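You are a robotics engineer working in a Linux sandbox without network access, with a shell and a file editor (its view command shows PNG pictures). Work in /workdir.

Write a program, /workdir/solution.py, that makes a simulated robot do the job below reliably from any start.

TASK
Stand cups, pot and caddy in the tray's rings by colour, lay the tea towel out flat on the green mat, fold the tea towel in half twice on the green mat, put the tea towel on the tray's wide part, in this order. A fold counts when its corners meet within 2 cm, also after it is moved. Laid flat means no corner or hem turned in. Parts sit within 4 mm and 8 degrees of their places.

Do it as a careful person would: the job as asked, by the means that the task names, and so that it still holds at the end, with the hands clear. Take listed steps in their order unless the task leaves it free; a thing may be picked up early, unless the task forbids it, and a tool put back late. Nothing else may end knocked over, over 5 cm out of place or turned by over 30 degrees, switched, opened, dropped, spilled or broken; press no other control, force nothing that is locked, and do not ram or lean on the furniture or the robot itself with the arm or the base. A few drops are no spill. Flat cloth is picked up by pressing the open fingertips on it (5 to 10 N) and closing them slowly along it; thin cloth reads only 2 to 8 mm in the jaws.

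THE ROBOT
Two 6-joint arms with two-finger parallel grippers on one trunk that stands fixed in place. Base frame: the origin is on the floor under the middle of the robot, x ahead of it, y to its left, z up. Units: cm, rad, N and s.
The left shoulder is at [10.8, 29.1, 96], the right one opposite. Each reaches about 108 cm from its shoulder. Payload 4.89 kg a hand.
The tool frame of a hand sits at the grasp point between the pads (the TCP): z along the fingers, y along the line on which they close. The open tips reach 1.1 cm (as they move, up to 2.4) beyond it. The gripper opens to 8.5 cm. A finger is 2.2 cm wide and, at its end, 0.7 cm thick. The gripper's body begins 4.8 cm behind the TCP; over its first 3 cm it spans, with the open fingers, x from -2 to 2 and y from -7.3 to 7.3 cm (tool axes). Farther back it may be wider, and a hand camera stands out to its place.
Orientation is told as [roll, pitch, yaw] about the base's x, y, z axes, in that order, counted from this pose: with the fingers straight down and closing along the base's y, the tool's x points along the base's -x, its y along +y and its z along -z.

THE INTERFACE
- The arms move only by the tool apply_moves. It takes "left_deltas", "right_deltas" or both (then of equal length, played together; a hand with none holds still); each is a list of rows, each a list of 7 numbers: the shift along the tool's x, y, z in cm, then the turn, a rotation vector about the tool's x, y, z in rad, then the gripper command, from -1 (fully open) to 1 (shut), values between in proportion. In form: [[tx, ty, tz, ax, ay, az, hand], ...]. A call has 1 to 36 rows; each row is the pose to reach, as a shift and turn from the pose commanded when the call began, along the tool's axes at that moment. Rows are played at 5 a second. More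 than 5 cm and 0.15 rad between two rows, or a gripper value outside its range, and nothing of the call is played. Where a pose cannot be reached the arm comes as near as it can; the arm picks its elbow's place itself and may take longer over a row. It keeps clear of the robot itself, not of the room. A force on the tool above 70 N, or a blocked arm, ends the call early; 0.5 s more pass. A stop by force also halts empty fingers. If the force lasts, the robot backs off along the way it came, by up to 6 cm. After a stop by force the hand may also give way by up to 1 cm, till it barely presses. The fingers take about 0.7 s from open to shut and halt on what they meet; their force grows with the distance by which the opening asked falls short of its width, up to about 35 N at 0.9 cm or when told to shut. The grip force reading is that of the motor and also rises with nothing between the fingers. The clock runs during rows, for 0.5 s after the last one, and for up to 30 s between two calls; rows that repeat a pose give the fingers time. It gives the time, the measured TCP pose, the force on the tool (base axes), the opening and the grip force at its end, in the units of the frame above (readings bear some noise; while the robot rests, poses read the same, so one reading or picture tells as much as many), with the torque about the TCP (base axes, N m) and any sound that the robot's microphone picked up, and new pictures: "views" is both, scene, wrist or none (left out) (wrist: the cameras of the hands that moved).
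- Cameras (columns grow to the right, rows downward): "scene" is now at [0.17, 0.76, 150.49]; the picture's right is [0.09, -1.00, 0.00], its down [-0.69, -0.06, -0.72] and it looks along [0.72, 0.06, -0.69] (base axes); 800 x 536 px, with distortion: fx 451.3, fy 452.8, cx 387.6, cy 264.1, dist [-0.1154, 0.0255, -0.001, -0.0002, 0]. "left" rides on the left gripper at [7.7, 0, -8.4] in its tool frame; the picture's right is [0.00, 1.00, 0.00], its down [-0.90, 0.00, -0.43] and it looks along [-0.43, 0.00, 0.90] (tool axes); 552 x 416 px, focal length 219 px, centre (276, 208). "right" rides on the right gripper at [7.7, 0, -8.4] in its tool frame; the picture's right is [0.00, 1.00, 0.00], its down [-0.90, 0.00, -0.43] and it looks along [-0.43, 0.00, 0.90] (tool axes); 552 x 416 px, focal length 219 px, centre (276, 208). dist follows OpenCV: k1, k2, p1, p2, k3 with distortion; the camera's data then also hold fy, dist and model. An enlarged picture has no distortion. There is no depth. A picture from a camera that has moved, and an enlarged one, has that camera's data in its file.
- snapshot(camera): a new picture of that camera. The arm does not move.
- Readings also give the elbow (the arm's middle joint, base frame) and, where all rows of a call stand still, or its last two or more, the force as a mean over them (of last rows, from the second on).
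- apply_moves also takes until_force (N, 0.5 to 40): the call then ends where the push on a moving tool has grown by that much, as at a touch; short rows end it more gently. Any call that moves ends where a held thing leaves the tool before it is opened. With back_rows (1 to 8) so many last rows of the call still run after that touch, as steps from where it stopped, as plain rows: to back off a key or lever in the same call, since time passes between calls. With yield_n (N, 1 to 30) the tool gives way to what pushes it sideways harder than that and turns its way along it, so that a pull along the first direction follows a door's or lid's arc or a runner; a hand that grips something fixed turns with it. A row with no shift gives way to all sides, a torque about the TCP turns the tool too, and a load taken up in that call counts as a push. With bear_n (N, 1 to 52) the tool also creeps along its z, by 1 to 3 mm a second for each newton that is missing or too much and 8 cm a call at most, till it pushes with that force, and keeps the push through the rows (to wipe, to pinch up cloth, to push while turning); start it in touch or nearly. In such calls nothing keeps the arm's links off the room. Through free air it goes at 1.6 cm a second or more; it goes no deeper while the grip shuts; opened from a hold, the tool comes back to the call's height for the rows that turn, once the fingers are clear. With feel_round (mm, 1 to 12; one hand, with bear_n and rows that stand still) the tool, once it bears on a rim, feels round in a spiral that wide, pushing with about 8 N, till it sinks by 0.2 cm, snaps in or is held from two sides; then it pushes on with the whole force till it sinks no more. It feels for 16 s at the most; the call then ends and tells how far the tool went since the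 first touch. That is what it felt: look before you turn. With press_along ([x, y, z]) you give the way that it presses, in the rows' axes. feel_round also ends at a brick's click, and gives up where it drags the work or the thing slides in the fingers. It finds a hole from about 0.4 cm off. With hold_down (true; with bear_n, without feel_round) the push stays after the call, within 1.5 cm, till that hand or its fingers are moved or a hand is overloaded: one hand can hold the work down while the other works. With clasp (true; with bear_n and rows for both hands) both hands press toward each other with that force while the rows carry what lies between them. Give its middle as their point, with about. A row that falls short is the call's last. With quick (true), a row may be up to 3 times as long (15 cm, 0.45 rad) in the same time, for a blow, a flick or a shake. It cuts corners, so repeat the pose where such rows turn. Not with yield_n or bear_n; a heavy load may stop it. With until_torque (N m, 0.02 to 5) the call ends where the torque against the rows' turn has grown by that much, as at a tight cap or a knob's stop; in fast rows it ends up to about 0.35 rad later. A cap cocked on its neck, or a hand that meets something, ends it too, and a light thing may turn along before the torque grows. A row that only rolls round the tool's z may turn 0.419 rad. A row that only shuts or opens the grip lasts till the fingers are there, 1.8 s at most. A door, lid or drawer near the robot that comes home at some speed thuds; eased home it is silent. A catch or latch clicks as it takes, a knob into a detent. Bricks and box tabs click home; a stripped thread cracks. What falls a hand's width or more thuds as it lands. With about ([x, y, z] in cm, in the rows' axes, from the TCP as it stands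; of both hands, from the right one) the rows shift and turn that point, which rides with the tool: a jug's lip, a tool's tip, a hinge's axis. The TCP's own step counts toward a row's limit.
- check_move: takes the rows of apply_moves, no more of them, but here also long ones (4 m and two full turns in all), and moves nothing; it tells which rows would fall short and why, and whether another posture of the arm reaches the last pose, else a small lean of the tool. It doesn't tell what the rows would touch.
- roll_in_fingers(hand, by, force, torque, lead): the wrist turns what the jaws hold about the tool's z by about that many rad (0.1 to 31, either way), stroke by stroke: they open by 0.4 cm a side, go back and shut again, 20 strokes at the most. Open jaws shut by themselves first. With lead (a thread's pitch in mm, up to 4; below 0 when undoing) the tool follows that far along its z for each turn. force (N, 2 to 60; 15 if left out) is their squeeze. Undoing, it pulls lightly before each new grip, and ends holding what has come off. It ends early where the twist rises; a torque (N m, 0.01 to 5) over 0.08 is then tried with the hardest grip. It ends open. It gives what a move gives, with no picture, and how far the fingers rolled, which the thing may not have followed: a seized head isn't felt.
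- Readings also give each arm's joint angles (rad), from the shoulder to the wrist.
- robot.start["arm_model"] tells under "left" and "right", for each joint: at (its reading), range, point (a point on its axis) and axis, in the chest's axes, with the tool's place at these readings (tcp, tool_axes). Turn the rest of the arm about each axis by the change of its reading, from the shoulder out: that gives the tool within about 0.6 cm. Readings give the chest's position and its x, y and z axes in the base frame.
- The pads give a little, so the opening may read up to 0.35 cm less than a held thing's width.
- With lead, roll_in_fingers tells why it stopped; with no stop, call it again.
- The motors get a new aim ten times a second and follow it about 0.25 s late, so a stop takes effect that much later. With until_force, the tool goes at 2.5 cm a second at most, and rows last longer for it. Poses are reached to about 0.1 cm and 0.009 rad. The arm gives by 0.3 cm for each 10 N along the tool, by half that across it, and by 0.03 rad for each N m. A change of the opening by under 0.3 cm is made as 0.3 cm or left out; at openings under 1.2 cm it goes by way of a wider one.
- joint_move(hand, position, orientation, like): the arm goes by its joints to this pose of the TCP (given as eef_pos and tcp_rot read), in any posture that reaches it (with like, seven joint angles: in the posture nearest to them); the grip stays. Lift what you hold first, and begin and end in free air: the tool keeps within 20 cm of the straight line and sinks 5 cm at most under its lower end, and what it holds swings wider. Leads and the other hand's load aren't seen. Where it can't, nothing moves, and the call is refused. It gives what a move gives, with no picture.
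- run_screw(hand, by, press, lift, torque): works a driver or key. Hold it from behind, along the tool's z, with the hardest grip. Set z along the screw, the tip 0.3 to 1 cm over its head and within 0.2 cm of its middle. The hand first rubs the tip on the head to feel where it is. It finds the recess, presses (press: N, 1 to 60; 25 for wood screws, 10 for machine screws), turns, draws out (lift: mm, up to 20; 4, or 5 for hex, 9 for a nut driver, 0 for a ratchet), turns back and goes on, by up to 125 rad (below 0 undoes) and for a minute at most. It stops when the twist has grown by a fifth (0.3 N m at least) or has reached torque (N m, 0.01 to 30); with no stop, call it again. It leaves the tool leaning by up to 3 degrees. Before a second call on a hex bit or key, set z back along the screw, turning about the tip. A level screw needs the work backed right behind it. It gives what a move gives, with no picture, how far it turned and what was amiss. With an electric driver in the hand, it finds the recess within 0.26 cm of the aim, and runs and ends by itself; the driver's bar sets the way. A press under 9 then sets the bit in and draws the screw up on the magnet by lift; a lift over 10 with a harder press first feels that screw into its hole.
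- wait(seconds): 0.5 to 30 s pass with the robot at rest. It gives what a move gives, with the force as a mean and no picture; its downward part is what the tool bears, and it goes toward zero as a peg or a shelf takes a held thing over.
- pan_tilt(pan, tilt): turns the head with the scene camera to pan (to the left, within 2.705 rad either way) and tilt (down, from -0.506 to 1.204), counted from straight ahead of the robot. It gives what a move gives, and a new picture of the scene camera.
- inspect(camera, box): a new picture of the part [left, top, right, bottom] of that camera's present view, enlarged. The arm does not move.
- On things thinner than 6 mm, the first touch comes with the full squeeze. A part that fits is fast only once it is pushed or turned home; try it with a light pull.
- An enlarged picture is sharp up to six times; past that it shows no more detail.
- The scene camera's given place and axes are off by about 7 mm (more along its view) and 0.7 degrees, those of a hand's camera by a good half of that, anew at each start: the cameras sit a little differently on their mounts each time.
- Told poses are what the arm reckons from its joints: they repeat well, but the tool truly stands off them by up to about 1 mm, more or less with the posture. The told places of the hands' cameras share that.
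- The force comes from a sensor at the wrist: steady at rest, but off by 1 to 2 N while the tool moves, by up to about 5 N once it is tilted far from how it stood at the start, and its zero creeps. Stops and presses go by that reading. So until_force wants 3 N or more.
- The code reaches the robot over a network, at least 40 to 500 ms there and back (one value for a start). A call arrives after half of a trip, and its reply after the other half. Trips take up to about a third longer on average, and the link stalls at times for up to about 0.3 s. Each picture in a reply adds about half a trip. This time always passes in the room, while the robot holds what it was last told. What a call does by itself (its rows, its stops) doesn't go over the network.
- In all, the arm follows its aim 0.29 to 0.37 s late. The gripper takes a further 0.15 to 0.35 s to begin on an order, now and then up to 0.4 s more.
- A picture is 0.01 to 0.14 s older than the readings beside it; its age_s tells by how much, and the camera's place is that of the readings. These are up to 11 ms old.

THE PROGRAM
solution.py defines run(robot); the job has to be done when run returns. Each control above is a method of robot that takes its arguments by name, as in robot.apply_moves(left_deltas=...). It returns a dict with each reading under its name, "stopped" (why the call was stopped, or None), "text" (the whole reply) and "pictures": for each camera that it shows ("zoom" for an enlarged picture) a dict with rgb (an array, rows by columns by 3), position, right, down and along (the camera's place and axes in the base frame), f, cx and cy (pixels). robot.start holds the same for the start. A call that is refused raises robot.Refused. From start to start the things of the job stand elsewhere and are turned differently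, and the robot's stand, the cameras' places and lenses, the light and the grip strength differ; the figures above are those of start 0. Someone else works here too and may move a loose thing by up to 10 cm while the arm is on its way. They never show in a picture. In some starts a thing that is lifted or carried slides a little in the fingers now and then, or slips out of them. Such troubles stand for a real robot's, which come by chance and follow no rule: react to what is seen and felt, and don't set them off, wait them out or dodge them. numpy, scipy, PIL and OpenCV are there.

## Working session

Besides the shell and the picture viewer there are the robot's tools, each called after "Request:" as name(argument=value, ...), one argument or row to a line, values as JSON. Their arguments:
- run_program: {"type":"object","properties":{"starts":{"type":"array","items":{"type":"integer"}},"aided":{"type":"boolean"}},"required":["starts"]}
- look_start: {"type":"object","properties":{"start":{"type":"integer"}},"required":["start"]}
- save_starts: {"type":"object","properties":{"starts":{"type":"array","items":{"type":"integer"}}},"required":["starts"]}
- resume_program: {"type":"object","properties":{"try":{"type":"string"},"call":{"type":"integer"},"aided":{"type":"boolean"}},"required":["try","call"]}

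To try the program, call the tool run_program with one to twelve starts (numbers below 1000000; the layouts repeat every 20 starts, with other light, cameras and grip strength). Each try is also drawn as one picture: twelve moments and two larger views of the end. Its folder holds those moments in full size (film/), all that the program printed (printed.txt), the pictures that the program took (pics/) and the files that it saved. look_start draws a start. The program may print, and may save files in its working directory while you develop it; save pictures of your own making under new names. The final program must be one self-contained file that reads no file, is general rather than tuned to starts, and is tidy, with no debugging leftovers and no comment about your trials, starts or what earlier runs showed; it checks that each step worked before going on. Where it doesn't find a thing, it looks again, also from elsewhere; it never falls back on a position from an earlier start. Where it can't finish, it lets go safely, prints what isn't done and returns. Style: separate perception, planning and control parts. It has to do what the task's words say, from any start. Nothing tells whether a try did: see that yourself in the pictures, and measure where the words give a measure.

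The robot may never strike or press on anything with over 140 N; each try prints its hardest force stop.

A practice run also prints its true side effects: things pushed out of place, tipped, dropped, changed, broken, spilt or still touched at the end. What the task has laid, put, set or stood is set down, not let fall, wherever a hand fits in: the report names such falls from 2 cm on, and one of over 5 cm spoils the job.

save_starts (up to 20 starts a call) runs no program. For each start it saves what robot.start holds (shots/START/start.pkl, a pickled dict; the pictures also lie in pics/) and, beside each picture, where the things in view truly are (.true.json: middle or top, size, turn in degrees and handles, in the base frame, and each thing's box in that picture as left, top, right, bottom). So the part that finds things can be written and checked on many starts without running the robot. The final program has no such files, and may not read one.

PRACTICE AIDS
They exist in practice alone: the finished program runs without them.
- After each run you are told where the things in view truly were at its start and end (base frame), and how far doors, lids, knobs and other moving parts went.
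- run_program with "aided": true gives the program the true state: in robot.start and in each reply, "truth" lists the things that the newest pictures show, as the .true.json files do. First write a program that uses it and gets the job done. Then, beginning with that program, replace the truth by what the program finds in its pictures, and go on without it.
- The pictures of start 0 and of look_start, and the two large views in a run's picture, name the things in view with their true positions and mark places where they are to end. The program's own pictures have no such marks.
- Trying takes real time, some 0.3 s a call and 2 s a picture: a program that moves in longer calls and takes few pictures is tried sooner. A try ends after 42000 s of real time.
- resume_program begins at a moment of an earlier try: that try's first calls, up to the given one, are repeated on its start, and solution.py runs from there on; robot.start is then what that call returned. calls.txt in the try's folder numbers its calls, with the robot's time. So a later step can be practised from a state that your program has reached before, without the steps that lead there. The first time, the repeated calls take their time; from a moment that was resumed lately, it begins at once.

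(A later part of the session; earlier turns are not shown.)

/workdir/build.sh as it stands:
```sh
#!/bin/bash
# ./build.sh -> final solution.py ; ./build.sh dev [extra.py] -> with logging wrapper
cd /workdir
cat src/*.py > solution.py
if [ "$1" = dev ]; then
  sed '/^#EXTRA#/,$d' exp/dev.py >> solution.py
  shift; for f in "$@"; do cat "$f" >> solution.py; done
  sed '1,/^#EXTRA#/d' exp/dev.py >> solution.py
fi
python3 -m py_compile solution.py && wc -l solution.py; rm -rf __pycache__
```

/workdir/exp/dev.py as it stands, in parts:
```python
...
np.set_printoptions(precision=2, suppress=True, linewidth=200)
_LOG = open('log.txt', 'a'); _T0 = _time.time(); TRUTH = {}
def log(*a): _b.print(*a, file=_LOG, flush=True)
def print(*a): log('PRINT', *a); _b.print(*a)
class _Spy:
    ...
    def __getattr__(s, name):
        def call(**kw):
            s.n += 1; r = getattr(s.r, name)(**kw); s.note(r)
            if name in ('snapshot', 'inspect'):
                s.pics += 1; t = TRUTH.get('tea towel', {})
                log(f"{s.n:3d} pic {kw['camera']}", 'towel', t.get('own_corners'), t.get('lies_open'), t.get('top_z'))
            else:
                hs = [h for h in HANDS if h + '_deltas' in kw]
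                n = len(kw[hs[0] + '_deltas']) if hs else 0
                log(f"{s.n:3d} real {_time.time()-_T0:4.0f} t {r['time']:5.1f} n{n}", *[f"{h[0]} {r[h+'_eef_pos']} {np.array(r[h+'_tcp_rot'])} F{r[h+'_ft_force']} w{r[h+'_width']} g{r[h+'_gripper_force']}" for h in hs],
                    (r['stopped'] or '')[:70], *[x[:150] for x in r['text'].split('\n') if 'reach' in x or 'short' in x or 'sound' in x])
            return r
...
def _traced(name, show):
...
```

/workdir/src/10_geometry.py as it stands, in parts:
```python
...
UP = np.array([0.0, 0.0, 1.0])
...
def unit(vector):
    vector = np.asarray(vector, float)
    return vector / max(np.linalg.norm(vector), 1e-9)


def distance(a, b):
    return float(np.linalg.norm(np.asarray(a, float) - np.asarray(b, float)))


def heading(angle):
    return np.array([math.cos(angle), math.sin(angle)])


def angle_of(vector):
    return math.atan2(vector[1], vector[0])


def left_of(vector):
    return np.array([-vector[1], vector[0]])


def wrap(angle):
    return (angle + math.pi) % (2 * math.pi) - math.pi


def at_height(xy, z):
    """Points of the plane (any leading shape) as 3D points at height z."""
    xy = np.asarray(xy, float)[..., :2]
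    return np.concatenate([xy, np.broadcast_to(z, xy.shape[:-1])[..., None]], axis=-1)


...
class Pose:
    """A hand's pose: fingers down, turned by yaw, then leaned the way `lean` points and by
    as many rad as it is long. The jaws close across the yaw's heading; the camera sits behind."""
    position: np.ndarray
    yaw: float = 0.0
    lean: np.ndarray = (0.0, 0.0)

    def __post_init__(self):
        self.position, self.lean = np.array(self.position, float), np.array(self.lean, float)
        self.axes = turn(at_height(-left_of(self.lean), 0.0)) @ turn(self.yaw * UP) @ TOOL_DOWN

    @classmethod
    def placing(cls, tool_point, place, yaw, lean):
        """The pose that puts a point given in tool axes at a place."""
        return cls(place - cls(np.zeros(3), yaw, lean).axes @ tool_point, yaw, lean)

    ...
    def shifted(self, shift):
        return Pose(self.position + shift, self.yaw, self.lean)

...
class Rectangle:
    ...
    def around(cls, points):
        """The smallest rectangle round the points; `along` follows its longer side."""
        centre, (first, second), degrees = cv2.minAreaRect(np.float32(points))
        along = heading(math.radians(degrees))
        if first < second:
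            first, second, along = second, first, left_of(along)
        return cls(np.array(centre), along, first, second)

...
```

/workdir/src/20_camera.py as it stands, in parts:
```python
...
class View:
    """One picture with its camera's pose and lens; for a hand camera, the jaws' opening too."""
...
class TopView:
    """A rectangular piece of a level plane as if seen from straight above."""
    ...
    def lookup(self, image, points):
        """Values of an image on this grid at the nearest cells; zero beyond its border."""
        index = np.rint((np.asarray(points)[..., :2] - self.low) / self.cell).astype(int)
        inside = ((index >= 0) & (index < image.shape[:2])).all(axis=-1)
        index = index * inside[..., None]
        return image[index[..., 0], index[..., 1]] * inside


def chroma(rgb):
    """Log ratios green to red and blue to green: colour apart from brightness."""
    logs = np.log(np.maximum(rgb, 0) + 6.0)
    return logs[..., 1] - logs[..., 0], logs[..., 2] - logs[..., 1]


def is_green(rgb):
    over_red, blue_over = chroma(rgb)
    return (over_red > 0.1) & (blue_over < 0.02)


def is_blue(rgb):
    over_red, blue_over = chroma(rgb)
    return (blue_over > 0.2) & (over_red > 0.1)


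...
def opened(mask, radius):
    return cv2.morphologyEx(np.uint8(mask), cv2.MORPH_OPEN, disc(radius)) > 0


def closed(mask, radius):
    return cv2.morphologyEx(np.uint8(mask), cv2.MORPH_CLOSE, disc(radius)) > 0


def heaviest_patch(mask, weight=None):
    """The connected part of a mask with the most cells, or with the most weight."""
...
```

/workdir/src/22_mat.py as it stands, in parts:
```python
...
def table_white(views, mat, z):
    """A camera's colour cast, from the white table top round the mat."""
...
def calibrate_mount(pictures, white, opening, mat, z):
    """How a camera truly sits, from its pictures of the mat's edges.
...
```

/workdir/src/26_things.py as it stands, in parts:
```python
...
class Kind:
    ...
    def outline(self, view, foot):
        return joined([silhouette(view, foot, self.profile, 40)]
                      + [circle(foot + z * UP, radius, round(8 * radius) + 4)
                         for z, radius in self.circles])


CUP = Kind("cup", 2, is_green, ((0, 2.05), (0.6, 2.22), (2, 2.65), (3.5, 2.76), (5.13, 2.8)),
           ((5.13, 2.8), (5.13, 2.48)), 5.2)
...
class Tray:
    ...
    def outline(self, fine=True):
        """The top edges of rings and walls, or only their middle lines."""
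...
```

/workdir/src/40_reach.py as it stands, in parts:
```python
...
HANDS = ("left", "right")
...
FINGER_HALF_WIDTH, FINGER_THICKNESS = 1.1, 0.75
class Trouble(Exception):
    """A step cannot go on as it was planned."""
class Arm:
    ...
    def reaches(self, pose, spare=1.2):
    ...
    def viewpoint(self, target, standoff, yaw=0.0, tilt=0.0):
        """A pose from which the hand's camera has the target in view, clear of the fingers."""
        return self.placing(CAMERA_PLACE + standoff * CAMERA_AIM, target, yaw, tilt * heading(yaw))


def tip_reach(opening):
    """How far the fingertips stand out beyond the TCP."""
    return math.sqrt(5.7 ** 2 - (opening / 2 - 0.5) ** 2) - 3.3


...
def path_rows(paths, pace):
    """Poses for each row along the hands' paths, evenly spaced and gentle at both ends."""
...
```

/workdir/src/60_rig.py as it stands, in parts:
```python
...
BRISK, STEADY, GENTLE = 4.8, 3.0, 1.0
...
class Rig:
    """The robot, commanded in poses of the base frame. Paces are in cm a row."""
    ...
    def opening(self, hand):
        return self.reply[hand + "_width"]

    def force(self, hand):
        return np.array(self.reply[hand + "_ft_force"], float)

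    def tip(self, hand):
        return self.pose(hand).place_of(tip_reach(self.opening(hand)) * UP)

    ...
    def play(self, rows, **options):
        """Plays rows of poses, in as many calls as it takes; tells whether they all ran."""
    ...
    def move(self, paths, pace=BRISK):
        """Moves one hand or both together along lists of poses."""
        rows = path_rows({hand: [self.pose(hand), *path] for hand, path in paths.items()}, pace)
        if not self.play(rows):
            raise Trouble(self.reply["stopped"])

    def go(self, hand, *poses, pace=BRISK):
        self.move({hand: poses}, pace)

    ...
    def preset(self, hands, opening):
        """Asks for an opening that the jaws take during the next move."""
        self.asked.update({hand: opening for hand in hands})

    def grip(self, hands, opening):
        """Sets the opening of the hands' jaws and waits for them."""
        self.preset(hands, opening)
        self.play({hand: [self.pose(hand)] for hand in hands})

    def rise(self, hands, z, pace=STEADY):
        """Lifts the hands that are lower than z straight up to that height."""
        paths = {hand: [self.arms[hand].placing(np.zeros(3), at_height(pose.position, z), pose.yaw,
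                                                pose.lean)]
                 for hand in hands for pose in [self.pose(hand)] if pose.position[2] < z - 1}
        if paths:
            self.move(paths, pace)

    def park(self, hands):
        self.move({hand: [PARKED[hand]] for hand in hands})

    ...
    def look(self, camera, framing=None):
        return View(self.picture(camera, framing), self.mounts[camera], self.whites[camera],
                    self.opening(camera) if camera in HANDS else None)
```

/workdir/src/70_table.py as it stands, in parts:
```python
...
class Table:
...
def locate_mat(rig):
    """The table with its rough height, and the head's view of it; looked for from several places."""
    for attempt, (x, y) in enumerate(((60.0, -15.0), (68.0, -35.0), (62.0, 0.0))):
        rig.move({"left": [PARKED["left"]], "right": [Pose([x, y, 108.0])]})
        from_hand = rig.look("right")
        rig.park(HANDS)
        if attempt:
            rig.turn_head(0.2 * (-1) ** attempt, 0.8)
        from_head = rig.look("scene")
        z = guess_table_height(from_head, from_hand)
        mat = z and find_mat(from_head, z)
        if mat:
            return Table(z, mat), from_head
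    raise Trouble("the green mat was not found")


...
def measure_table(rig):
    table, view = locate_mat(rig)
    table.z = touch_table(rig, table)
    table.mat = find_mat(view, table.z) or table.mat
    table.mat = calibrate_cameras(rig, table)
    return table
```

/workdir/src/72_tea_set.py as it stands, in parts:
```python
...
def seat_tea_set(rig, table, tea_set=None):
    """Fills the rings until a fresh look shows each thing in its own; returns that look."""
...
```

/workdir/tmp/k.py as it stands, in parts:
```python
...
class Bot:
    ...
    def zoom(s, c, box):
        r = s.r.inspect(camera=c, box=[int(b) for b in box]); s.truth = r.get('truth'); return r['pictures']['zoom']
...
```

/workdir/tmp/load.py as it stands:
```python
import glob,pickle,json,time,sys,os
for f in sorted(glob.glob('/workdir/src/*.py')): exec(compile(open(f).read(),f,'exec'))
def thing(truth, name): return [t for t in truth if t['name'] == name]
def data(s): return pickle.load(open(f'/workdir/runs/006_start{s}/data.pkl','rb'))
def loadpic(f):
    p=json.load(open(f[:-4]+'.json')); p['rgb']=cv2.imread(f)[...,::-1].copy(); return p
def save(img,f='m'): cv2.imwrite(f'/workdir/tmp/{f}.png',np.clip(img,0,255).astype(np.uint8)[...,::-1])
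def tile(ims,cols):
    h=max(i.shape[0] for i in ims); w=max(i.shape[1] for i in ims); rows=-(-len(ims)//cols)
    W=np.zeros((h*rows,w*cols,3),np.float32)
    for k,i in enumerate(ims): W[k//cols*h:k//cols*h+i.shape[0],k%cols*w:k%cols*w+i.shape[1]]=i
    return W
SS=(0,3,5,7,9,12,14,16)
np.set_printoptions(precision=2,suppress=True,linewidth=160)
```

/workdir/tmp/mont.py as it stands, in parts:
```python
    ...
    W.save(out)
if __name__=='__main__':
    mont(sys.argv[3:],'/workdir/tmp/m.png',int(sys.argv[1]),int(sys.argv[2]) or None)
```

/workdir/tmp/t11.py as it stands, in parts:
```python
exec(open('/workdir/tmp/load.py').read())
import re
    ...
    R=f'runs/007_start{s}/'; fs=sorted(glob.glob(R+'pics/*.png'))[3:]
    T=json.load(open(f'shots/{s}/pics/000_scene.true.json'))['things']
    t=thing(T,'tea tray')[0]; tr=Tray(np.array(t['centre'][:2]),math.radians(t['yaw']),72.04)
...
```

View /workdir/tmp/m.png

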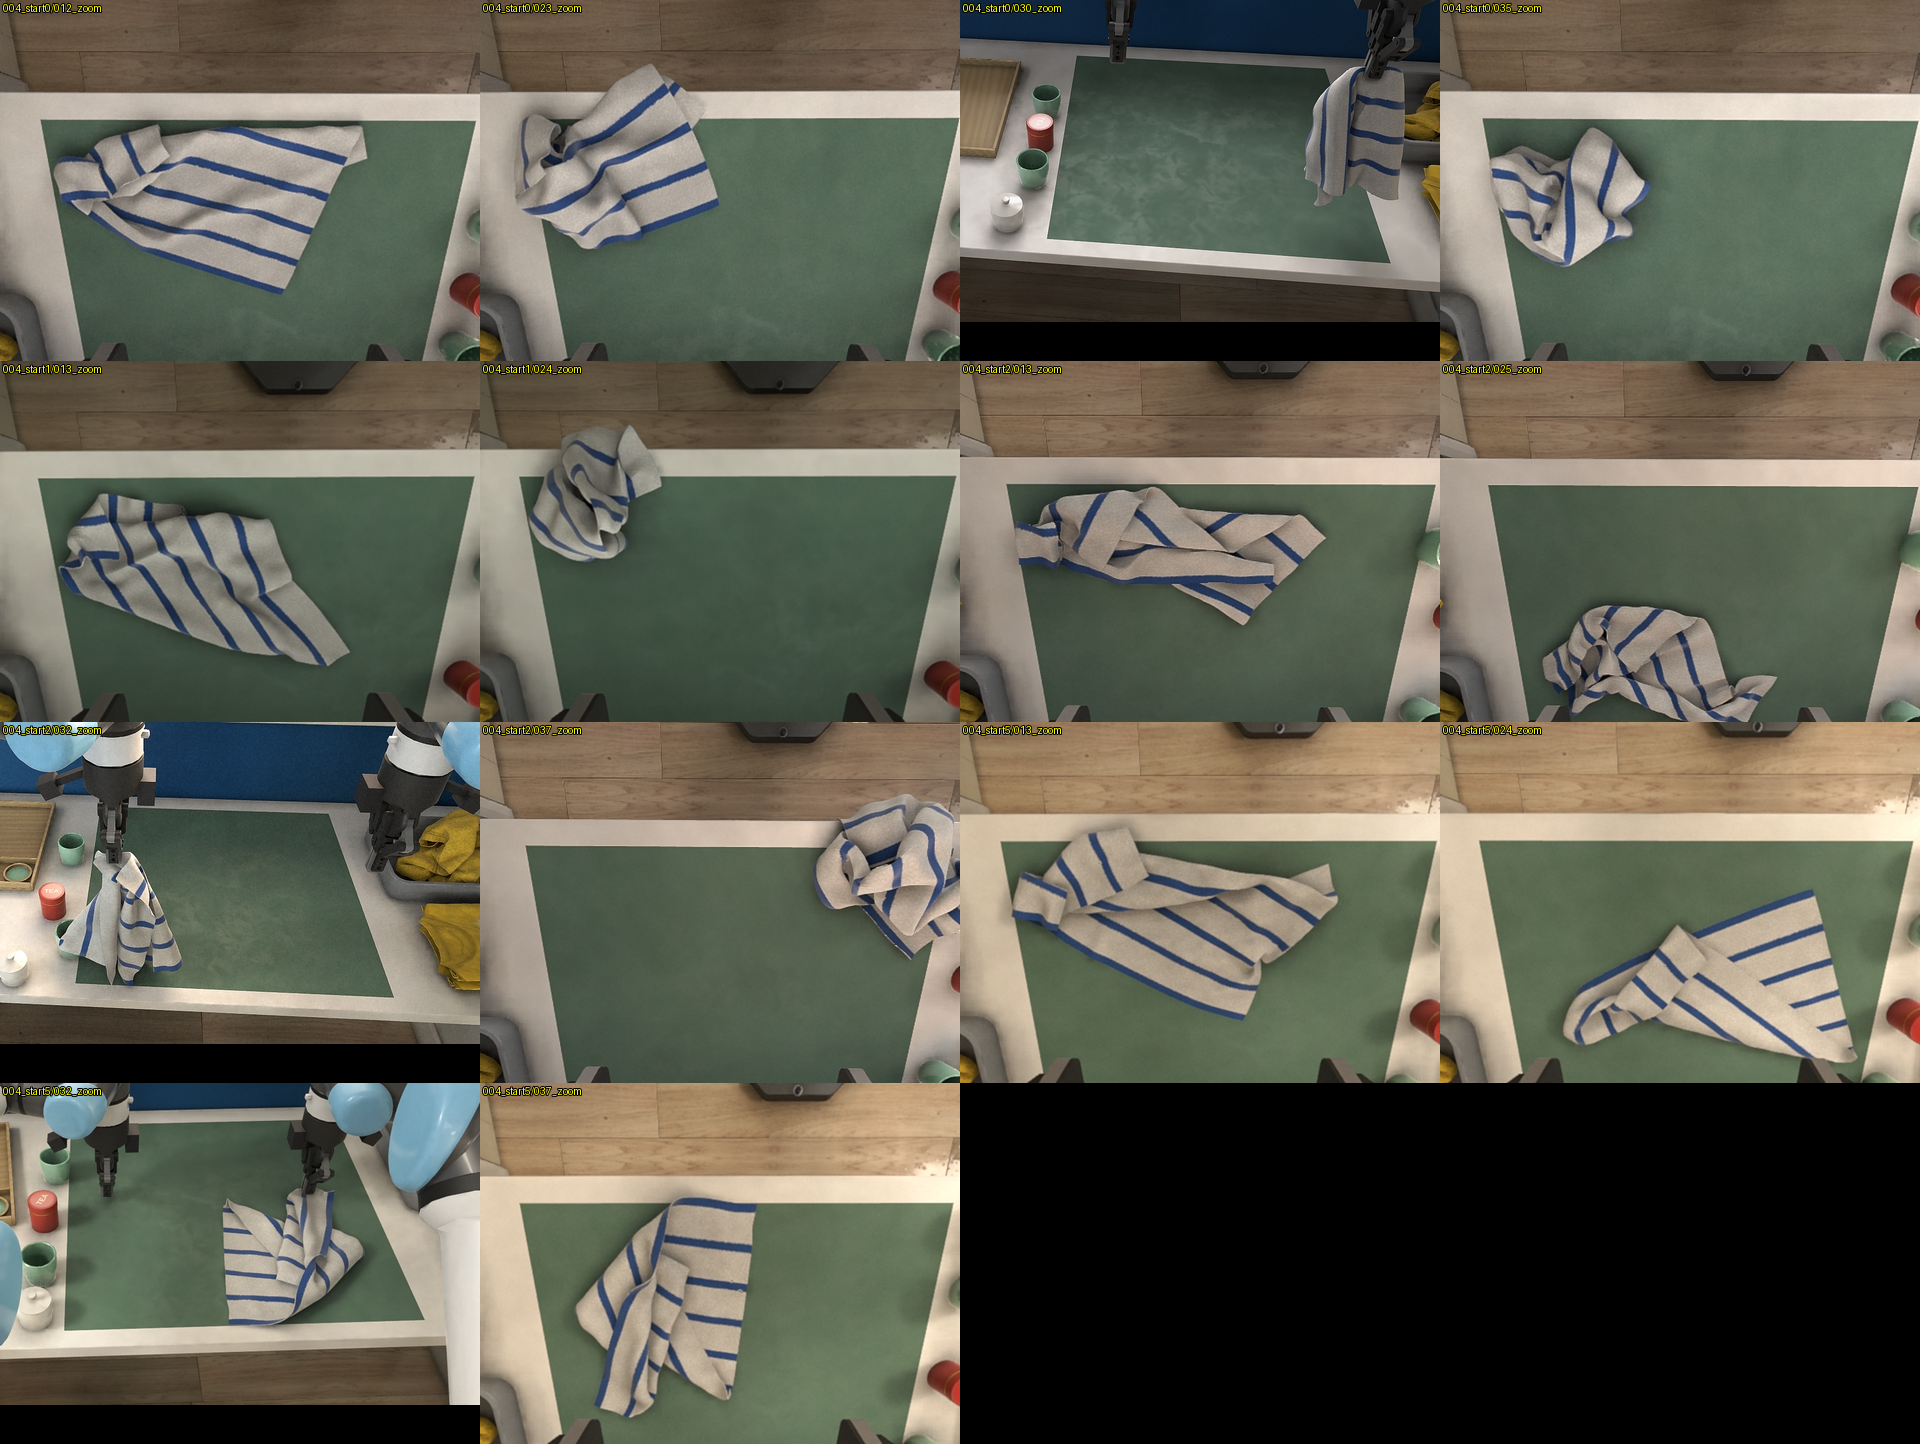

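```bash
cd /workdir; grep -B6 "no longer" runs/007_start0/log.txt | cut -c1-200; cat > src/30_towel.py <<'E'

# ======================================================================================
# Perception: the towel
# ======================================================================================

TOWEL_LENGTH, TOWEL_WIDTH = 40.0, 26.5
STRIPE_PITCH, STRIPE_WIDTH = 4.4, 1.1


def stripe_spots(view, low, high, z):
    """Places in a region where the towel's blue stripes are seen."""
    top = TopView(view, low, high, z + 2.0, 0.25)
    stripes = is_blue(top.rgb) & top.seen
    stripes &= ~opened(stripes, 8)
    spots = top.grid[stripes & heaviest_patch(closed(stripes, 12), stripes)]
    return 2.0 * np.unique(np.rint(spots / 2.0), axis=0)


@dataclass(eq=False)
class Tip:
    """A point of the towel's outline that juts out, with the directions of its two edges.

    likeness (0 to 1) tells how much it looks like one of the towel's own corners; then
    `along` follows the long hem, and `blue` tells which of the two long hems that is.
    """
    place: np.ndarray
    along: np.ndarray
    across: np.ndarray
    likeness: float = 0.0
    blue: bool = False

    @property
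    def angle(self):
        return math.acos(np.clip(self.along @ self.across, -1, 1))


class TowelOnMat:
    """The towel's outline and stripes, as one view shows them against the green mat."""

    CELL = 0.15

    def __init__(self, view, mat, z):
        corners = mat.corners(6.0)
        self.top = top = TopView(view, corners.min(axis=0), corners.max(axis=0), z + 0.2, self.CELL)
        rgb = cv2.GaussianBlur(top.rgb, (0, 0), 0.8)
        on_mat = (mat.margin(top.grid) > 0.35) & top.seen
        self.stripes = is_blue(rgb) & top.seen
        self.stripes &= ~opened(self.stripes, 2.0 / self.CELL)
        over_red = chroma(rgb)[0]
        green = is_green(rgb) & on_mat
        self.bare = green & (over_red > np.median(over_red[green]) / 2) if green.any() else green
        self.cloth = ndimage.binary_fill_holes(
            heaviest_patch(opened(on_mat & ~self.bare, 2), self.stripes))
        self.area = self.cloth.sum() * self.CELL ** 2
        self.outline = self.trace_outline()

    def trace_outline(self, step=0.2):
        """Evenly spaced points round the cloth, counterclockwise."""
        contours = cv2.findContours(np.uint8(self.cloth), cv2.RETR_EXTERNAL, cv2.CHAIN_APPROX_NONE)[0]
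        if not contours:
            return np.zeros((0, 2))
        points = self.top.place(max(contours, key=len)[::-1, 0, ::-1])
        points = ndimage.gaussian_filter1d(points, 1.0, axis=0, mode="wrap")
        if cv2.contourArea(np.float32(points), oriented=True) < 0:
            points = points[::-1]
        travelled = np.r_[0, np.cumsum(np.linalg.norm(np.diff(points, axis=0), axis=1))]
        stations = np.arange(0, travelled[-1], step)
        return np.stack([np.interp(stations, travelled, axis) for axis in points.T], axis=1)

    def tips(self):
        """The outline's jutting points that have bare mat beside them."""
        ahead, behind = (np.roll(self.outline, shift, axis=0) - self.outline for shift in (-10, 10))
        angles = (np.arctan2(*behind.T[::-1]) - np.arctan2(*ahead.T[::-1])) % (2 * math.pi)
        sharpest = (angles == ndimage.minimum_filter1d(angles, 15, mode="wrap")) & (angles < 2.35)
        tips = [self.tip_at(index) for index in np.flatnonzero(sharpest)]
        return [tip for tip in tips
                if self.top.lookup(self.bare, tip.place - 0.7 * unit(tip.along + tip.across))]

    def tip_at(self, index):
        """The tip at a point of the outline, read as the kind of corner that it resembles most."""
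        sides = [self.outline.take(index + way * np.arange(3, 19), axis=0, mode="wrap")
                 for way in (1, -1)]
        lines = [(side.mean(axis=0), unit(side[8:].mean(axis=0) - side[:8].mean(axis=0)))
                 for side in sides]
        (a, first), (b, second) = lines
        crossing = a + first * np.linalg.lstsq(np.c_[first, -second], b - a, rcond=None)[0][0]
        place = crossing if distance(crossing, self.outline[index]) < 0.8 else self.outline[index]
        bend = max(np.abs((side - middle) @ left_of(way)).max() for side, (middle, way) in zip(sides, lines))
        squareness = math.exp(-(first @ second / 0.45) ** 2 - (bend / 0.5) ** 2)
        options = [Tip(place, along, across, squareness * self.pattern_match(place, along, across, blue), blue)
                   for along, across in ((first, second), (second, first)) for blue in (True, False)]
        return max(options, key=lambda tip: tip.likeness)

    def pattern_match(self, corner, along, across, blue):
        """How well (0 to 1) the stripes next to a point are those at a corner of the towel."""
        def share_blue(depths):
            runs = np.linspace(0.6, 3.6, 11)[:, None, None]
            return self.top.lookup(self.stripes, corner + runs * along
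                                   + np.array(depths)[:, None] * across)

        margin = STRIPE_PITCH - STRIPE_WIDTH
        stripe = (0.0 if blue else margin) + STRIPE_WIDTH * np.array([0.15, 0.5, 0.85])
        gap = (STRIPE_WIDTH if blue else 0.0) + np.linspace(0.5, margin - 0.7, 6)
        return float(share_blue(stripe).any(axis=1).mean() * (1 - share_blue(gap).mean()) ** 4)
E
cat > tmp/t12.py <<'E'
exec(open('/workdir/tmp/load.py').read())
def draw(tw,tips,crop=None,k=1):
    im=np.clip(tw.top.rgb*tw.top.seen[...,None],0,255).astype(np.uint8).copy()
    im=cv2.resize(im,None,fx=k,fy=k,interpolation=cv2.INTER_CUBIC)
    P=lambda p:tuple(int(round(v)) for v in (((p-tw.top.low)/tw.CELL+.5)*k-.5)[::-1])
    if len(tw.outline): cv2.polylines(im,[np.int32([P(p) for p in tw.outline])],True,(255,255,0),1)
    for t in tips:
        c=(255,0,0) if t.likeness>.4 else (255,160,0)
        cv2.line(im,P(t.place),P(t.place+3*t.along),c,2); cv2.line(im,P(t.place),P(t.place+1.5*t.across),c,1)
    im=np.ascontiguousarray(im[::-1,::-1]); H,W=im.shape[:2]
    for t in tips:
        x,y=P(t.place-2*unit(t.along+t.across)); cv2.putText(im,f"{'B' if t.blue else 'W'}{t.likeness:.2f}"[:5].replace('0.','.'),(W-x-14,H-y+4),0,0.4,(255,255,255))
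    return im
if __name__=='__main__':
  ims=[]
  for f in sorted(glob.glob('runs/004_start*/pics/*zoom.png')):
    p=loadpic(f)
    if p['position'][2]>140: continue
    s=int(f.split('start')[1].split('/')[0]); mt=thing(json.load(open(f'shots/{s}/pics/000_scene.true.json'))['things'],'green mat')[0]['top']
    mat=Rectangle(np.array(mt[:2]),np.array([0,1.]),54,52)
    v=View(p,opening=8.5); wh=table_white([v],mat,72); m=calibrate_mount([p],wh,8.5,mat,72.)[0]
    t0=time.time(); tw=TowelOnMat(View(p,m,wh,8.5),mat,72.); tips=tw.tips(); print(round(tw.area),round(time.time()-t0,2),end='; ')
    ims.append(draw(tw,tips)[60:])
  save(tile(ims,4))
E
python3 tmp/t12.py
```

```text
   > plan_carry (np.float64(1.0187631059106375), Grasp(yaw=np.float64(2.6645352591003757e-15), lean=np.float64(-2.220446049250313e-16), lift=0.0), Grasp(yaw=np.float64(2.6645352591003757e-15), lean=np
   > plan_carry (np.float64(1.03526840327175), Grasp(yaw=np.float64(0.4800000000000031), lean=np.float64(0.09999999999999976), lift=0.0), Grasp(yaw=np.float64(0.4800000000000031), lean=np.float64(0.09
111 real  904 t 240.9 n11 l [75.85, 15.61, 83.2] [ 0. -0.  0.] F[-0.5, -0.3, -0.2] w6.08 g0.0 
112 real  907 t 242.4 n1 l [75.85, 15.6, 83.2] [-0.  0.  0.] F[-0.2, -0.1, -0.2] w7.28 g0.2 
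113 pic left
   > refine_thing cup [75.49 15.32 72.03] from [75.71 15.66 72.03] 0.13 err [7.89 3.12 0.03] tilt 0
PRINT Looking again: the cup is no longer where it was.
602 0.07; 316 0.06; 249 0.05; 551 0.06; 116 0.06; 417 0.06; 430 0.06; 157 0.06; 594 0.06; 615 0.06; 502 0.05; 
```

View /workdir/tmp/m.png

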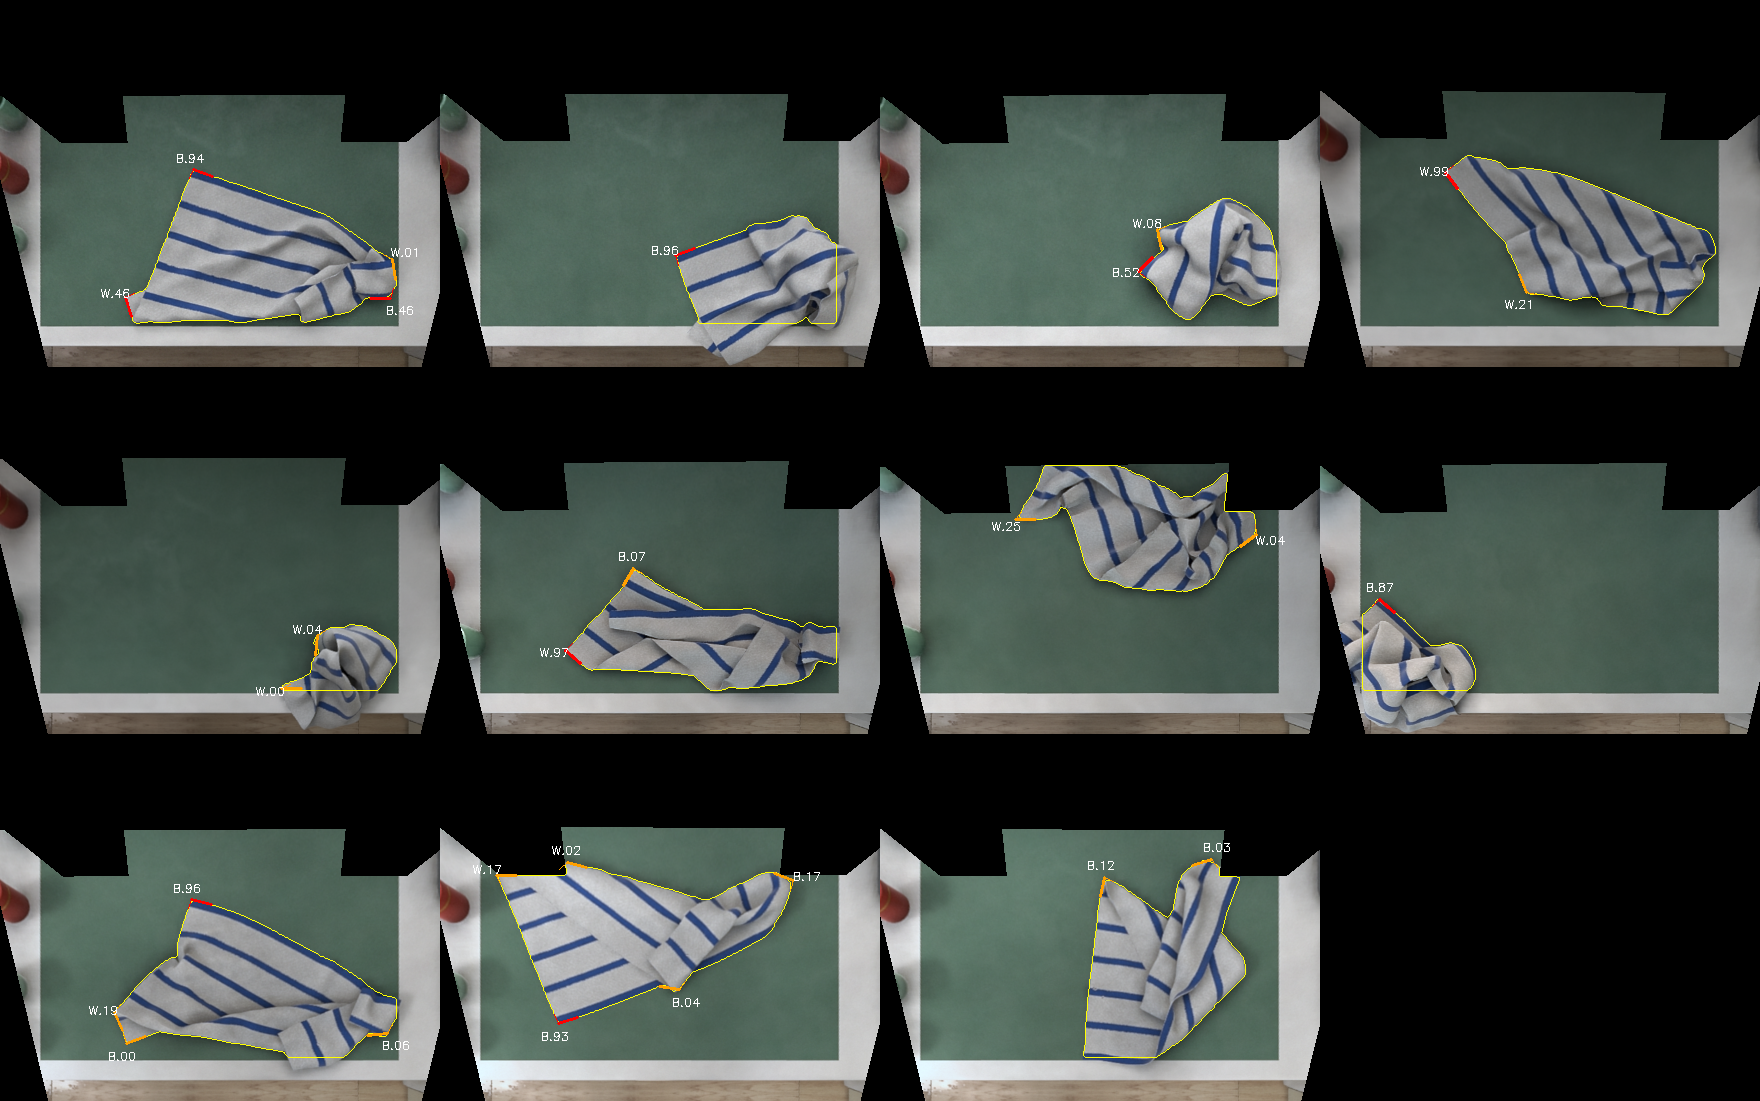

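```bash
cd /workdir; cat > src/44_pinches.py <<'E'

# ======================================================================================
# Planning: where to pinch the towel, and the paths that lay and fold it
# ======================================================================================

PINCH_OPENING = 3.0
HEM_INSET, CORNER_INSET = 1.0, 1.8
FINGERTIP = tip_reach(PINCH_OPENING) * UP
TOWARD_OTHER_HAND = {"left": -math.pi / 2, "right": math.pi / 2}


@dataclass
class Pinch:
    """Jaws shut on the cloth at a spot; the ridge that they raise has the hand's yaw."""
    arm: Arm
    spot: np.ndarray
    pose: Pose

    def at(self, xy, z, turned=0.0, lean=(0.0, 0.0)):
        """The pose that has the pinched cloth at another place."""
        return self.arm.placing(FINGERTIP, at_height(xy, z), self.pose.yaw + turned, np.array(lean))


def plan_pinch(arm, spot, ridge, z, turned=0.0):
    """The handiest way to set both fingertips down astride a ridge, or None; and its cost.

    The hand leans only about its closing line, and has room to turn afterwards.
    """
    best = (None, math.inf)
    for half_turns, lean in itertools.product((0, -1, 1, -2, 2), np.arange(-0.7, 0.71, 0.05)):
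        yaw = angle_of(ridge) + half_turns * math.pi
        cost = 2 * lean ** 2 + 0.3 * (half_turns % 2) + 0.03 * abs(yaw)
        if cost < best[1] and abs(yaw + turned) < arm.roll_limit - 0.6:
            tips = at_height(spot, z + FINGER_HALF_WIDTH * abs(math.sin(lean)))
            pose = Pose.placing(FINGERTIP, tips, yaw, lean * heading(yaw))
            if arm.reaches(pose) and arm.reaches(pose.shifted(6.0 * UP)):
                best = (Pinch(arm, spot, pose), cost)
    return best


def hem_spot(corner, along, inward):
    """Where to pinch a hem that runs from a corner along a direction."""
    return corner + CORNER_INSET * along + HEM_INSET * left_of(along) * np.sign(left_of(along) @ inward)


def is_corner(tip):
    return tip.likeness > 0.6


def tip_spot(tip):
    return tip.place + 2.0 * unit(tip.along + tip.across)


def plan_spreads(arms, tips, z):
    """Pairs of tips to lift the towel by, the most promising first.

    Each is a dict of pinches and a dict of the turns that bring their ridges into line.
    """
    plans = []
    for pair in itertools.permutations(tips, 2):
        between = pair[0].place - pair[1].place
        if np.linalg.norm(between) < 18 or unit(between) @ (-0.4, 0.9) < 0.15:
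            continue
        one_hem = all(map(is_corner, pair)) and pair[0].blue == pair[1].blue
        merit = (math.prod(0.4 + tip.likeness for tip in pair) * (1 + one_hem)
                 * min(np.linalg.norm(between), TOWEL_LENGTH) / TOWEL_LENGTH)
        pinches, turns = {}, {}
        for hand, tip, other in zip(HANDS, pair, pair[::-1]):
            spot = hem_spot(tip.place, tip.along, tip.across) if one_hem else tip_spot(tip)
            ridge = tip.along if one_hem else unit(other.place - tip.place)
            turns[hand] = wrap(TOWARD_OTHER_HAND[hand] - angle_of(ridge))
            pinches[hand], cost = plan_pinch(arms[hand], spot, ridge, z, turns[hand])
            merit *= math.exp(-0.3 * cost)
        if merit > 0:
            plans.append((merit, pinches, turns))
    return [plan[1:] for plan in sorted(plans, key=lambda plan: -plan[0])]


def laying_track(hang, drag=5.0):
    """(Distance before the end, height) of a hand that lays hanging cloth out behind itself."""
    return [(hang + drag, hang + 2.0), (hang - 1.0, hang - 5.0), (8.0, 8.0), (2.0, 2.5), (0.0, 0.6)]


def folding_track(travel):
    """(Distance gone, height) of a hand that takes a hem over to the one across from it."""
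    return [(0.02 * travel, 2.5), (0.15 * travel, 0.2 * travel), (0.45 * travel, 0.33 * travel),
            (0.75 * travel, 0.24 * travel), (0.95 * travel, 2.8), (travel, 1.0)]
E
cat > src/62_cloth.py <<'E'

# ======================================================================================
# Control: pinching, stretching and letting go of cloth
# ======================================================================================

PRESS = 6.0
GIVE_PER_NEWTON = 0.03


def take_cloth(rig, pinches, clear_z):
    """Presses the open fingertips on the cloth, shuts them and checks that they hold it."""
    rig.rise(pinches, clear_z, BRISK)
    rig.preset(pinches, PINCH_OPENING)
    rig.move({hand: [pinch.at(pinch.spot, clear_z), pinch.pose.shifted(4.0 * UP)]
              for hand, pinch in pinches.items()})
    unloaded = {hand: rig.force(hand)[2] for hand in pinches}
    rig.move({hand: [pinch.pose.shifted(0.8 * UP), pinch.pose] for hand, pinch in pinches.items()}, GENTLE)
    for _ in range(2):
        excess = {hand: rig.force(hand)[2] - unloaded[hand] - PRESS for hand in pinches}
        rows = {hand: [rig.pose(hand).shifted(newtons * GIVE_PER_NEWTON * UP)]
                for hand, newtons in excess.items() if not -3.0 < newtons < 4.0}
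        if rows:
            rig.play(rows)
    rig.grip(pinches, 0.0)
    if not all(holds_cloth(rig, hand) for hand in pinches):
        raise Trouble("the fingers did not catch the towel")


def holds_cloth(rig, hand):
    return rig.asked[hand] == 0.0 and rig.opening(hand) > 0.07


def pull_taut(rig, limit):
    """Moves the hands apart along y until the cloth between them is taut; returns its span."""
    span = rig.tip("left")[1] - rig.tip("right")[1]
    shift = np.array([0.0, max(limit - span, 0.0) / 2, 0.0])
    paths = {hand: [rig.pose(hand), rig.pose(hand).shifted(sign * shift)]
             for hand, sign in zip(HANDS, (1, -1))}
    rig.play(path_rows(paths, 0.3), until_force=3.0)
    if not all(holds_cloth(rig, hand) for hand in HANDS):
        raise Trouble("the towel slipped out of the fingers")
    return rig.tip("left")[1] - rig.tip("right")[1]


def release_cloth(rig, hands):
    rig.grip(hands, PINCH_OPENING)
    rig.move({hand: [pose.shifted(1.5 * UP), rig.arms[hand].placing(
        np.zeros(3), pose.position + 9.0 * UP, pose.yaw, pose.lean)]
        for hand in hands for pose in [rig.pose(hand)]}, STEADY)
E
cat > src/74_towel.py <<'E'

# ======================================================================================
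# The job: spreading and folding the towel
# ======================================================================================

AHEAD, LEFTWARD = np.array([1.0, 0.0]), np.array([0.0, 1.0])


def look_at_mat(rig, table):
    """The towel as the right hand's camera sees it from above the mat."""
    middle = np.array([table.near_x + 19.0, table.mat.centre[1]])
    rig.move({"left": [Pose([table.near_x + 5.0, table.left_y + 22.0, table.z + 24.0], -0.6)],
              "right": [rig.arms["right"].viewpoint(at_height(middle, table.z), 52.0)]})
    frame = Rectangle(middle + 2.0 * AHEAD, LEFTWARD, table.mat.length + 4, 48.0)
    return TowelOnMat(rig.look("right", at_height(frame.corners(), table.z)), table.mat, table.z)


def drag_onto_mat(rig, table, hand, pinch):
    """Lifts the towel by one point and lays it out across the mat, behind the hand."""
    take_cloth(rig, {hand: pinch}, table.z + 12)
    hang = math.hypot(TOWEL_LENGTH, TOWEL_WIDTH) - 2.0
    end = np.array([table.near_x + 26.0, table.left_y - 5.0])
    way = unit([0.42, 1.0])
    turned = wrap(2 * (angle_of(way) - pinch.pose.yaw)) / 2
    track = [pinch.at(end - min(back, 44.0) * way, table.z + height, turned)
             for back, height in laying_track(hang, drag=0.0)]
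    rig.go(hand, pinch.at(pinch.spot, table.z + 10), pinch.at(pinch.spot, table.z + hang + 2), *track, pace=4.0)
    release_cloth(rig, [hand])


def fetch_towel(rig, table):
    """Brings the heaped towel from beside the tray onto the mat."""
    low, high = table.tray_side
    rig.park(["right"])
    spots = stripe_spots(rig.look("scene"), low, high, table.z)
    middle = at_height(spots.mean(axis=0), table.z)
    rig.go("left", rig.arms["left"].viewpoint(middle, 34.0, 0.0, -0.2))
    spots = stripe_spots(rig.look("left"), middle[:2] - 25, middle[:2] + 25, table.z - 1.5, 0.25)
    heap = Rectangle.around(spots)
    outward = heap.along * np.sign(heap.along[1])
    end = spots[np.argmax(spots @ outward)]
    inward = unit(spots[np.linalg.norm(spots - end, axis=1) < 5].mean(axis=0) - end)
    pinch, _ = plan_pinch(rig.arms["left"], end + 1.8 * inward, inward, table.z)
    drag_onto_mat(rig, table, "left", pinch)


def spread_by(rig, table, pinches, turns):
    """Lifts the towel with both hands, pulls it taut and lays it out on the mat."""
    take_cloth(rig, pinches, table.z + 12)
    between = pinches["left"].spot - pinches["right"].spot
    first = (pinches["left"].spot + pinches["right"].spot) / 2
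    middle = np.array([table.near_x + 2.0, table.left_y - TOWEL_LENGTH / 2 - 4.0])
    span, swing = max(np.linalg.norm(between) - 2.0, 21.0), math.pi / 2 - angle_of(between)
    hang = TOWEL_WIDTH if span > 31 else TOWEL_LENGTH

    def poses(centre, half, height, share=1.0):
        return {hand: pinches[hand].at(centre + sign * half, table.z + height, share * turns[hand])
                for hand, sign in zip(HANDS, (1, -1))}

    def follow(stations, pace):
        rig.move({hand: [station[hand] for station in stations] for hand in HANDS}, pace)

    follow([poses(first + share * (middle - first),
                  span / 2 * heading(angle_of(between) + wrap(swing) * share), height * (hang + 3), share)
            for share, height in ((0.0, 0.3), (0.25, 0.8), (0.6, 1.0), (1.0, 1.0))], 4.0)
    span = pull_taut(rig, math.hypot(TOWEL_LENGTH, TOWEL_WIDTH)) - 1.0
    hang = TOWEL_WIDTH - HEM_INSET if span > 31 else TOWEL_LENGTH - HEM_INSET
    end = np.array([min(table.near_x + 4.0 + hang, 97.0), middle[1]])
    follow([poses(end - min(back, end[0] - table.near_x) * AHEAD, span / 2 * LEFTWARD, height)
            for back, height in laying_track(hang)], STEADY)
    release_cloth(rig, HANDS)


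def lay_flat(rig, table):
    for _ in range(8):
        towel = look_at_mat(rig, table)
        flat = towel.flat_outline()
        if flat:
            return flat
        try:
            plans = plan_spreads(rig.arms, towel.tips(), table.z)
            if plans:
                spread_by(rig, table, *plans[0])
            else:
                tip = max(towel.tips(), key=lambda tip: tip.likeness)
                pinch, _ = plan_pinch(rig.arms["right"], tip_spot(tip), unit(tip.along + tip.across), table.z)
                drag_onto_mat(rig, table, "right", pinch)
        except Trouble as trouble:
            print(f"Looking again: {trouble}.")
            rig.grip(HANDS, PINCH_OPENING)
            rig.rise(HANDS, table.z + 15)
    raise Trouble("the towel could not be laid flat")
E
python3 - <<'E'
p='/workdir/src/30_towel.py'; s=open(p).read()
s=s.replace("def stripe_spots(view, low, high, z):","def stripe_spots(view, low, high, z, spacing=2.0):").replace("return 2.0 * np.unique(np.rint(spots / 2.0), axis=0)","return spacing * np.unique(np.rint(spots / spacing), axis=0)")
s=s.replace('''    def tips(self):''','''    def flat_outline(self):
        """The towel's rectangle if it lies open with no corner or hem turned in, else None."""
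        if self.area < 0.9 * TOWEL_LENGTH * TOWEL_WIDTH:
            return None
        outline = Rectangle.around(self.outline)
        corners = [tip.place for tip in self.tips() if tip.likeness > 0.6]
        square = len(corners) == 4 and outline.margin(self.outline).max() < 1.2
        return outline if square else None

    def tips(self):''')
open(p,'w').write(s)
p='/workdir/exp/dev.py'; s=open(p).read()
s=s.replace("            s.n += 1; r = getattr","            if _time.time() - _T0 > CAP[0]: raise RuntimeError('dev time cap')\n            s.n += 1; r = getattr")
s=s.replace("TRUTH = {}\n","TRUTH = {}; CAP = [1500]\nSTART = int(_os.getcwd().split('start')[-1].split('_')[0]) if 'start' in _os.getcwd() else -1\n")
s=s.replace("#EXTRA#",'''_traced('plan_spreads', lambda r, arms, tips, z: ([(t.place, 'B' if t.blue else 'W', round(t.likeness, 2)) for t in tips], r and ({h: (p.spot, round(p.pose.yaw, 2), p.pose.lean) for h, p in r[0][0].items()}, r[0][1])))
_traced('pull_taut', lambda r, *a: r)
_N = [0]
def draw_towel(tw, k=1):
    im = np.clip(tw.top.rgb * tw.top.seen[..., None], 0, 255).astype(np.uint8).copy(); tips = tw.tips() if len(tw.outline) else []
    P = lambda p: tuple(int(round(v)) for v in ((p - tw.top.low) / tw.CELL)[::-1])
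    for t in tips:
        c = (255, 0, 0) if t.likeness > .6 else (255, 160, 0)
        cv2.line(im, P(t.place), P(t.place + 3 * t.along), c, 1)
    im = np.ascontiguousarray(im[::-1, ::-1]); H, W = im.shape[:2]
    for t in tips:
        x, y = P(t.place - 2 * unit(t.along + t.across)); cv2.putText(im, f"{'B' if t.blue else 'W'}{t.likeness:.2f}".replace('0.', '.'), (W - x - 14, H - y + 4), 0, 0.4, (255, 255, 255))
    _N[0] += 1; cv2.imwrite(f'top{_N[0]:02d}.png', im[60:, :, ::-1])
    r = Rectangle.around(tw.outline) if len(tw.outline) else None
    return f"top{_N[0]} area {tw.area:.0f}", r and f"{r.centre} {r.length:.1f} x {r.width:.1f} dir {math.degrees(angle_of(r.along)):.0f} dent {r.margin(tw.outline).max():.1f}"
_traced('look_at_mat', lambda r, *a: draw_towel(r))
def _keep(rig, table, **more):
    _pickle.dump(dict(start={k: v for k, v in rig.robot.start.items() if k in ('arm_model', 'chest position', 'pictures')}, mounts=rig.mounts, whites=rig.whites, z=table.z, mat=table.mat.__dict__, **more), open('state.pkl', 'wb'))
def _restore(robot, folder):
    st = _pickle.load(open(f'/workdir/runs/{folder}/state.pkl', 'rb'))
    robot.start = dict(robot.start, **st['start']); rig = Rig(robot); rig.mounts, rig.whites = st['mounts'], st['whites']
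    rig.asked = {h: (0.0 if rig.opening(h) < 1.5 else rig.opening(h)) for h in HANDS}
    return rig, Table(st['z'], Rectangle(**st['mat'])), st
#EXTRA#''')
open(p,'w').write(s)
E
cat > exp/x1.py <<'E'
def run(robot):
    rig = Rig(robot); table = measure_table(rig); _keep(rig, table)
    if START in (14, 4):
        CAP[0] = 1100
        if START == 4:
            _sr = globals()['sight_ring']
            globals()['sight_ring'] = lambda rig, ts, th, g: _sr(rig, ts, th, g) + (np.array([0, 0.35, 0]) if th.kind is not CUP else 0)
        seat_tea_set(rig, table)
    else:
        CAP[0] = 1300
        fetch_towel(rig, table)
        try: log('check', {k: v for k, v in robot.r.check_move(left_deltas=[[0,0,-5,0,0,0,0]]).items() if k in ('text','stopped')}, {k: v for k, v in robot.r.check_move(left_deltas=[[0,-50,0,0,0,0,0]], right_deltas=[[-30,40,20,0,0,0,0]]).items()})
        except Exception as e: log('check failed', e)
        lay_flat(rig, table)
E
./build.sh dev exp/x1.py
```

```text
1725 solution.py
```

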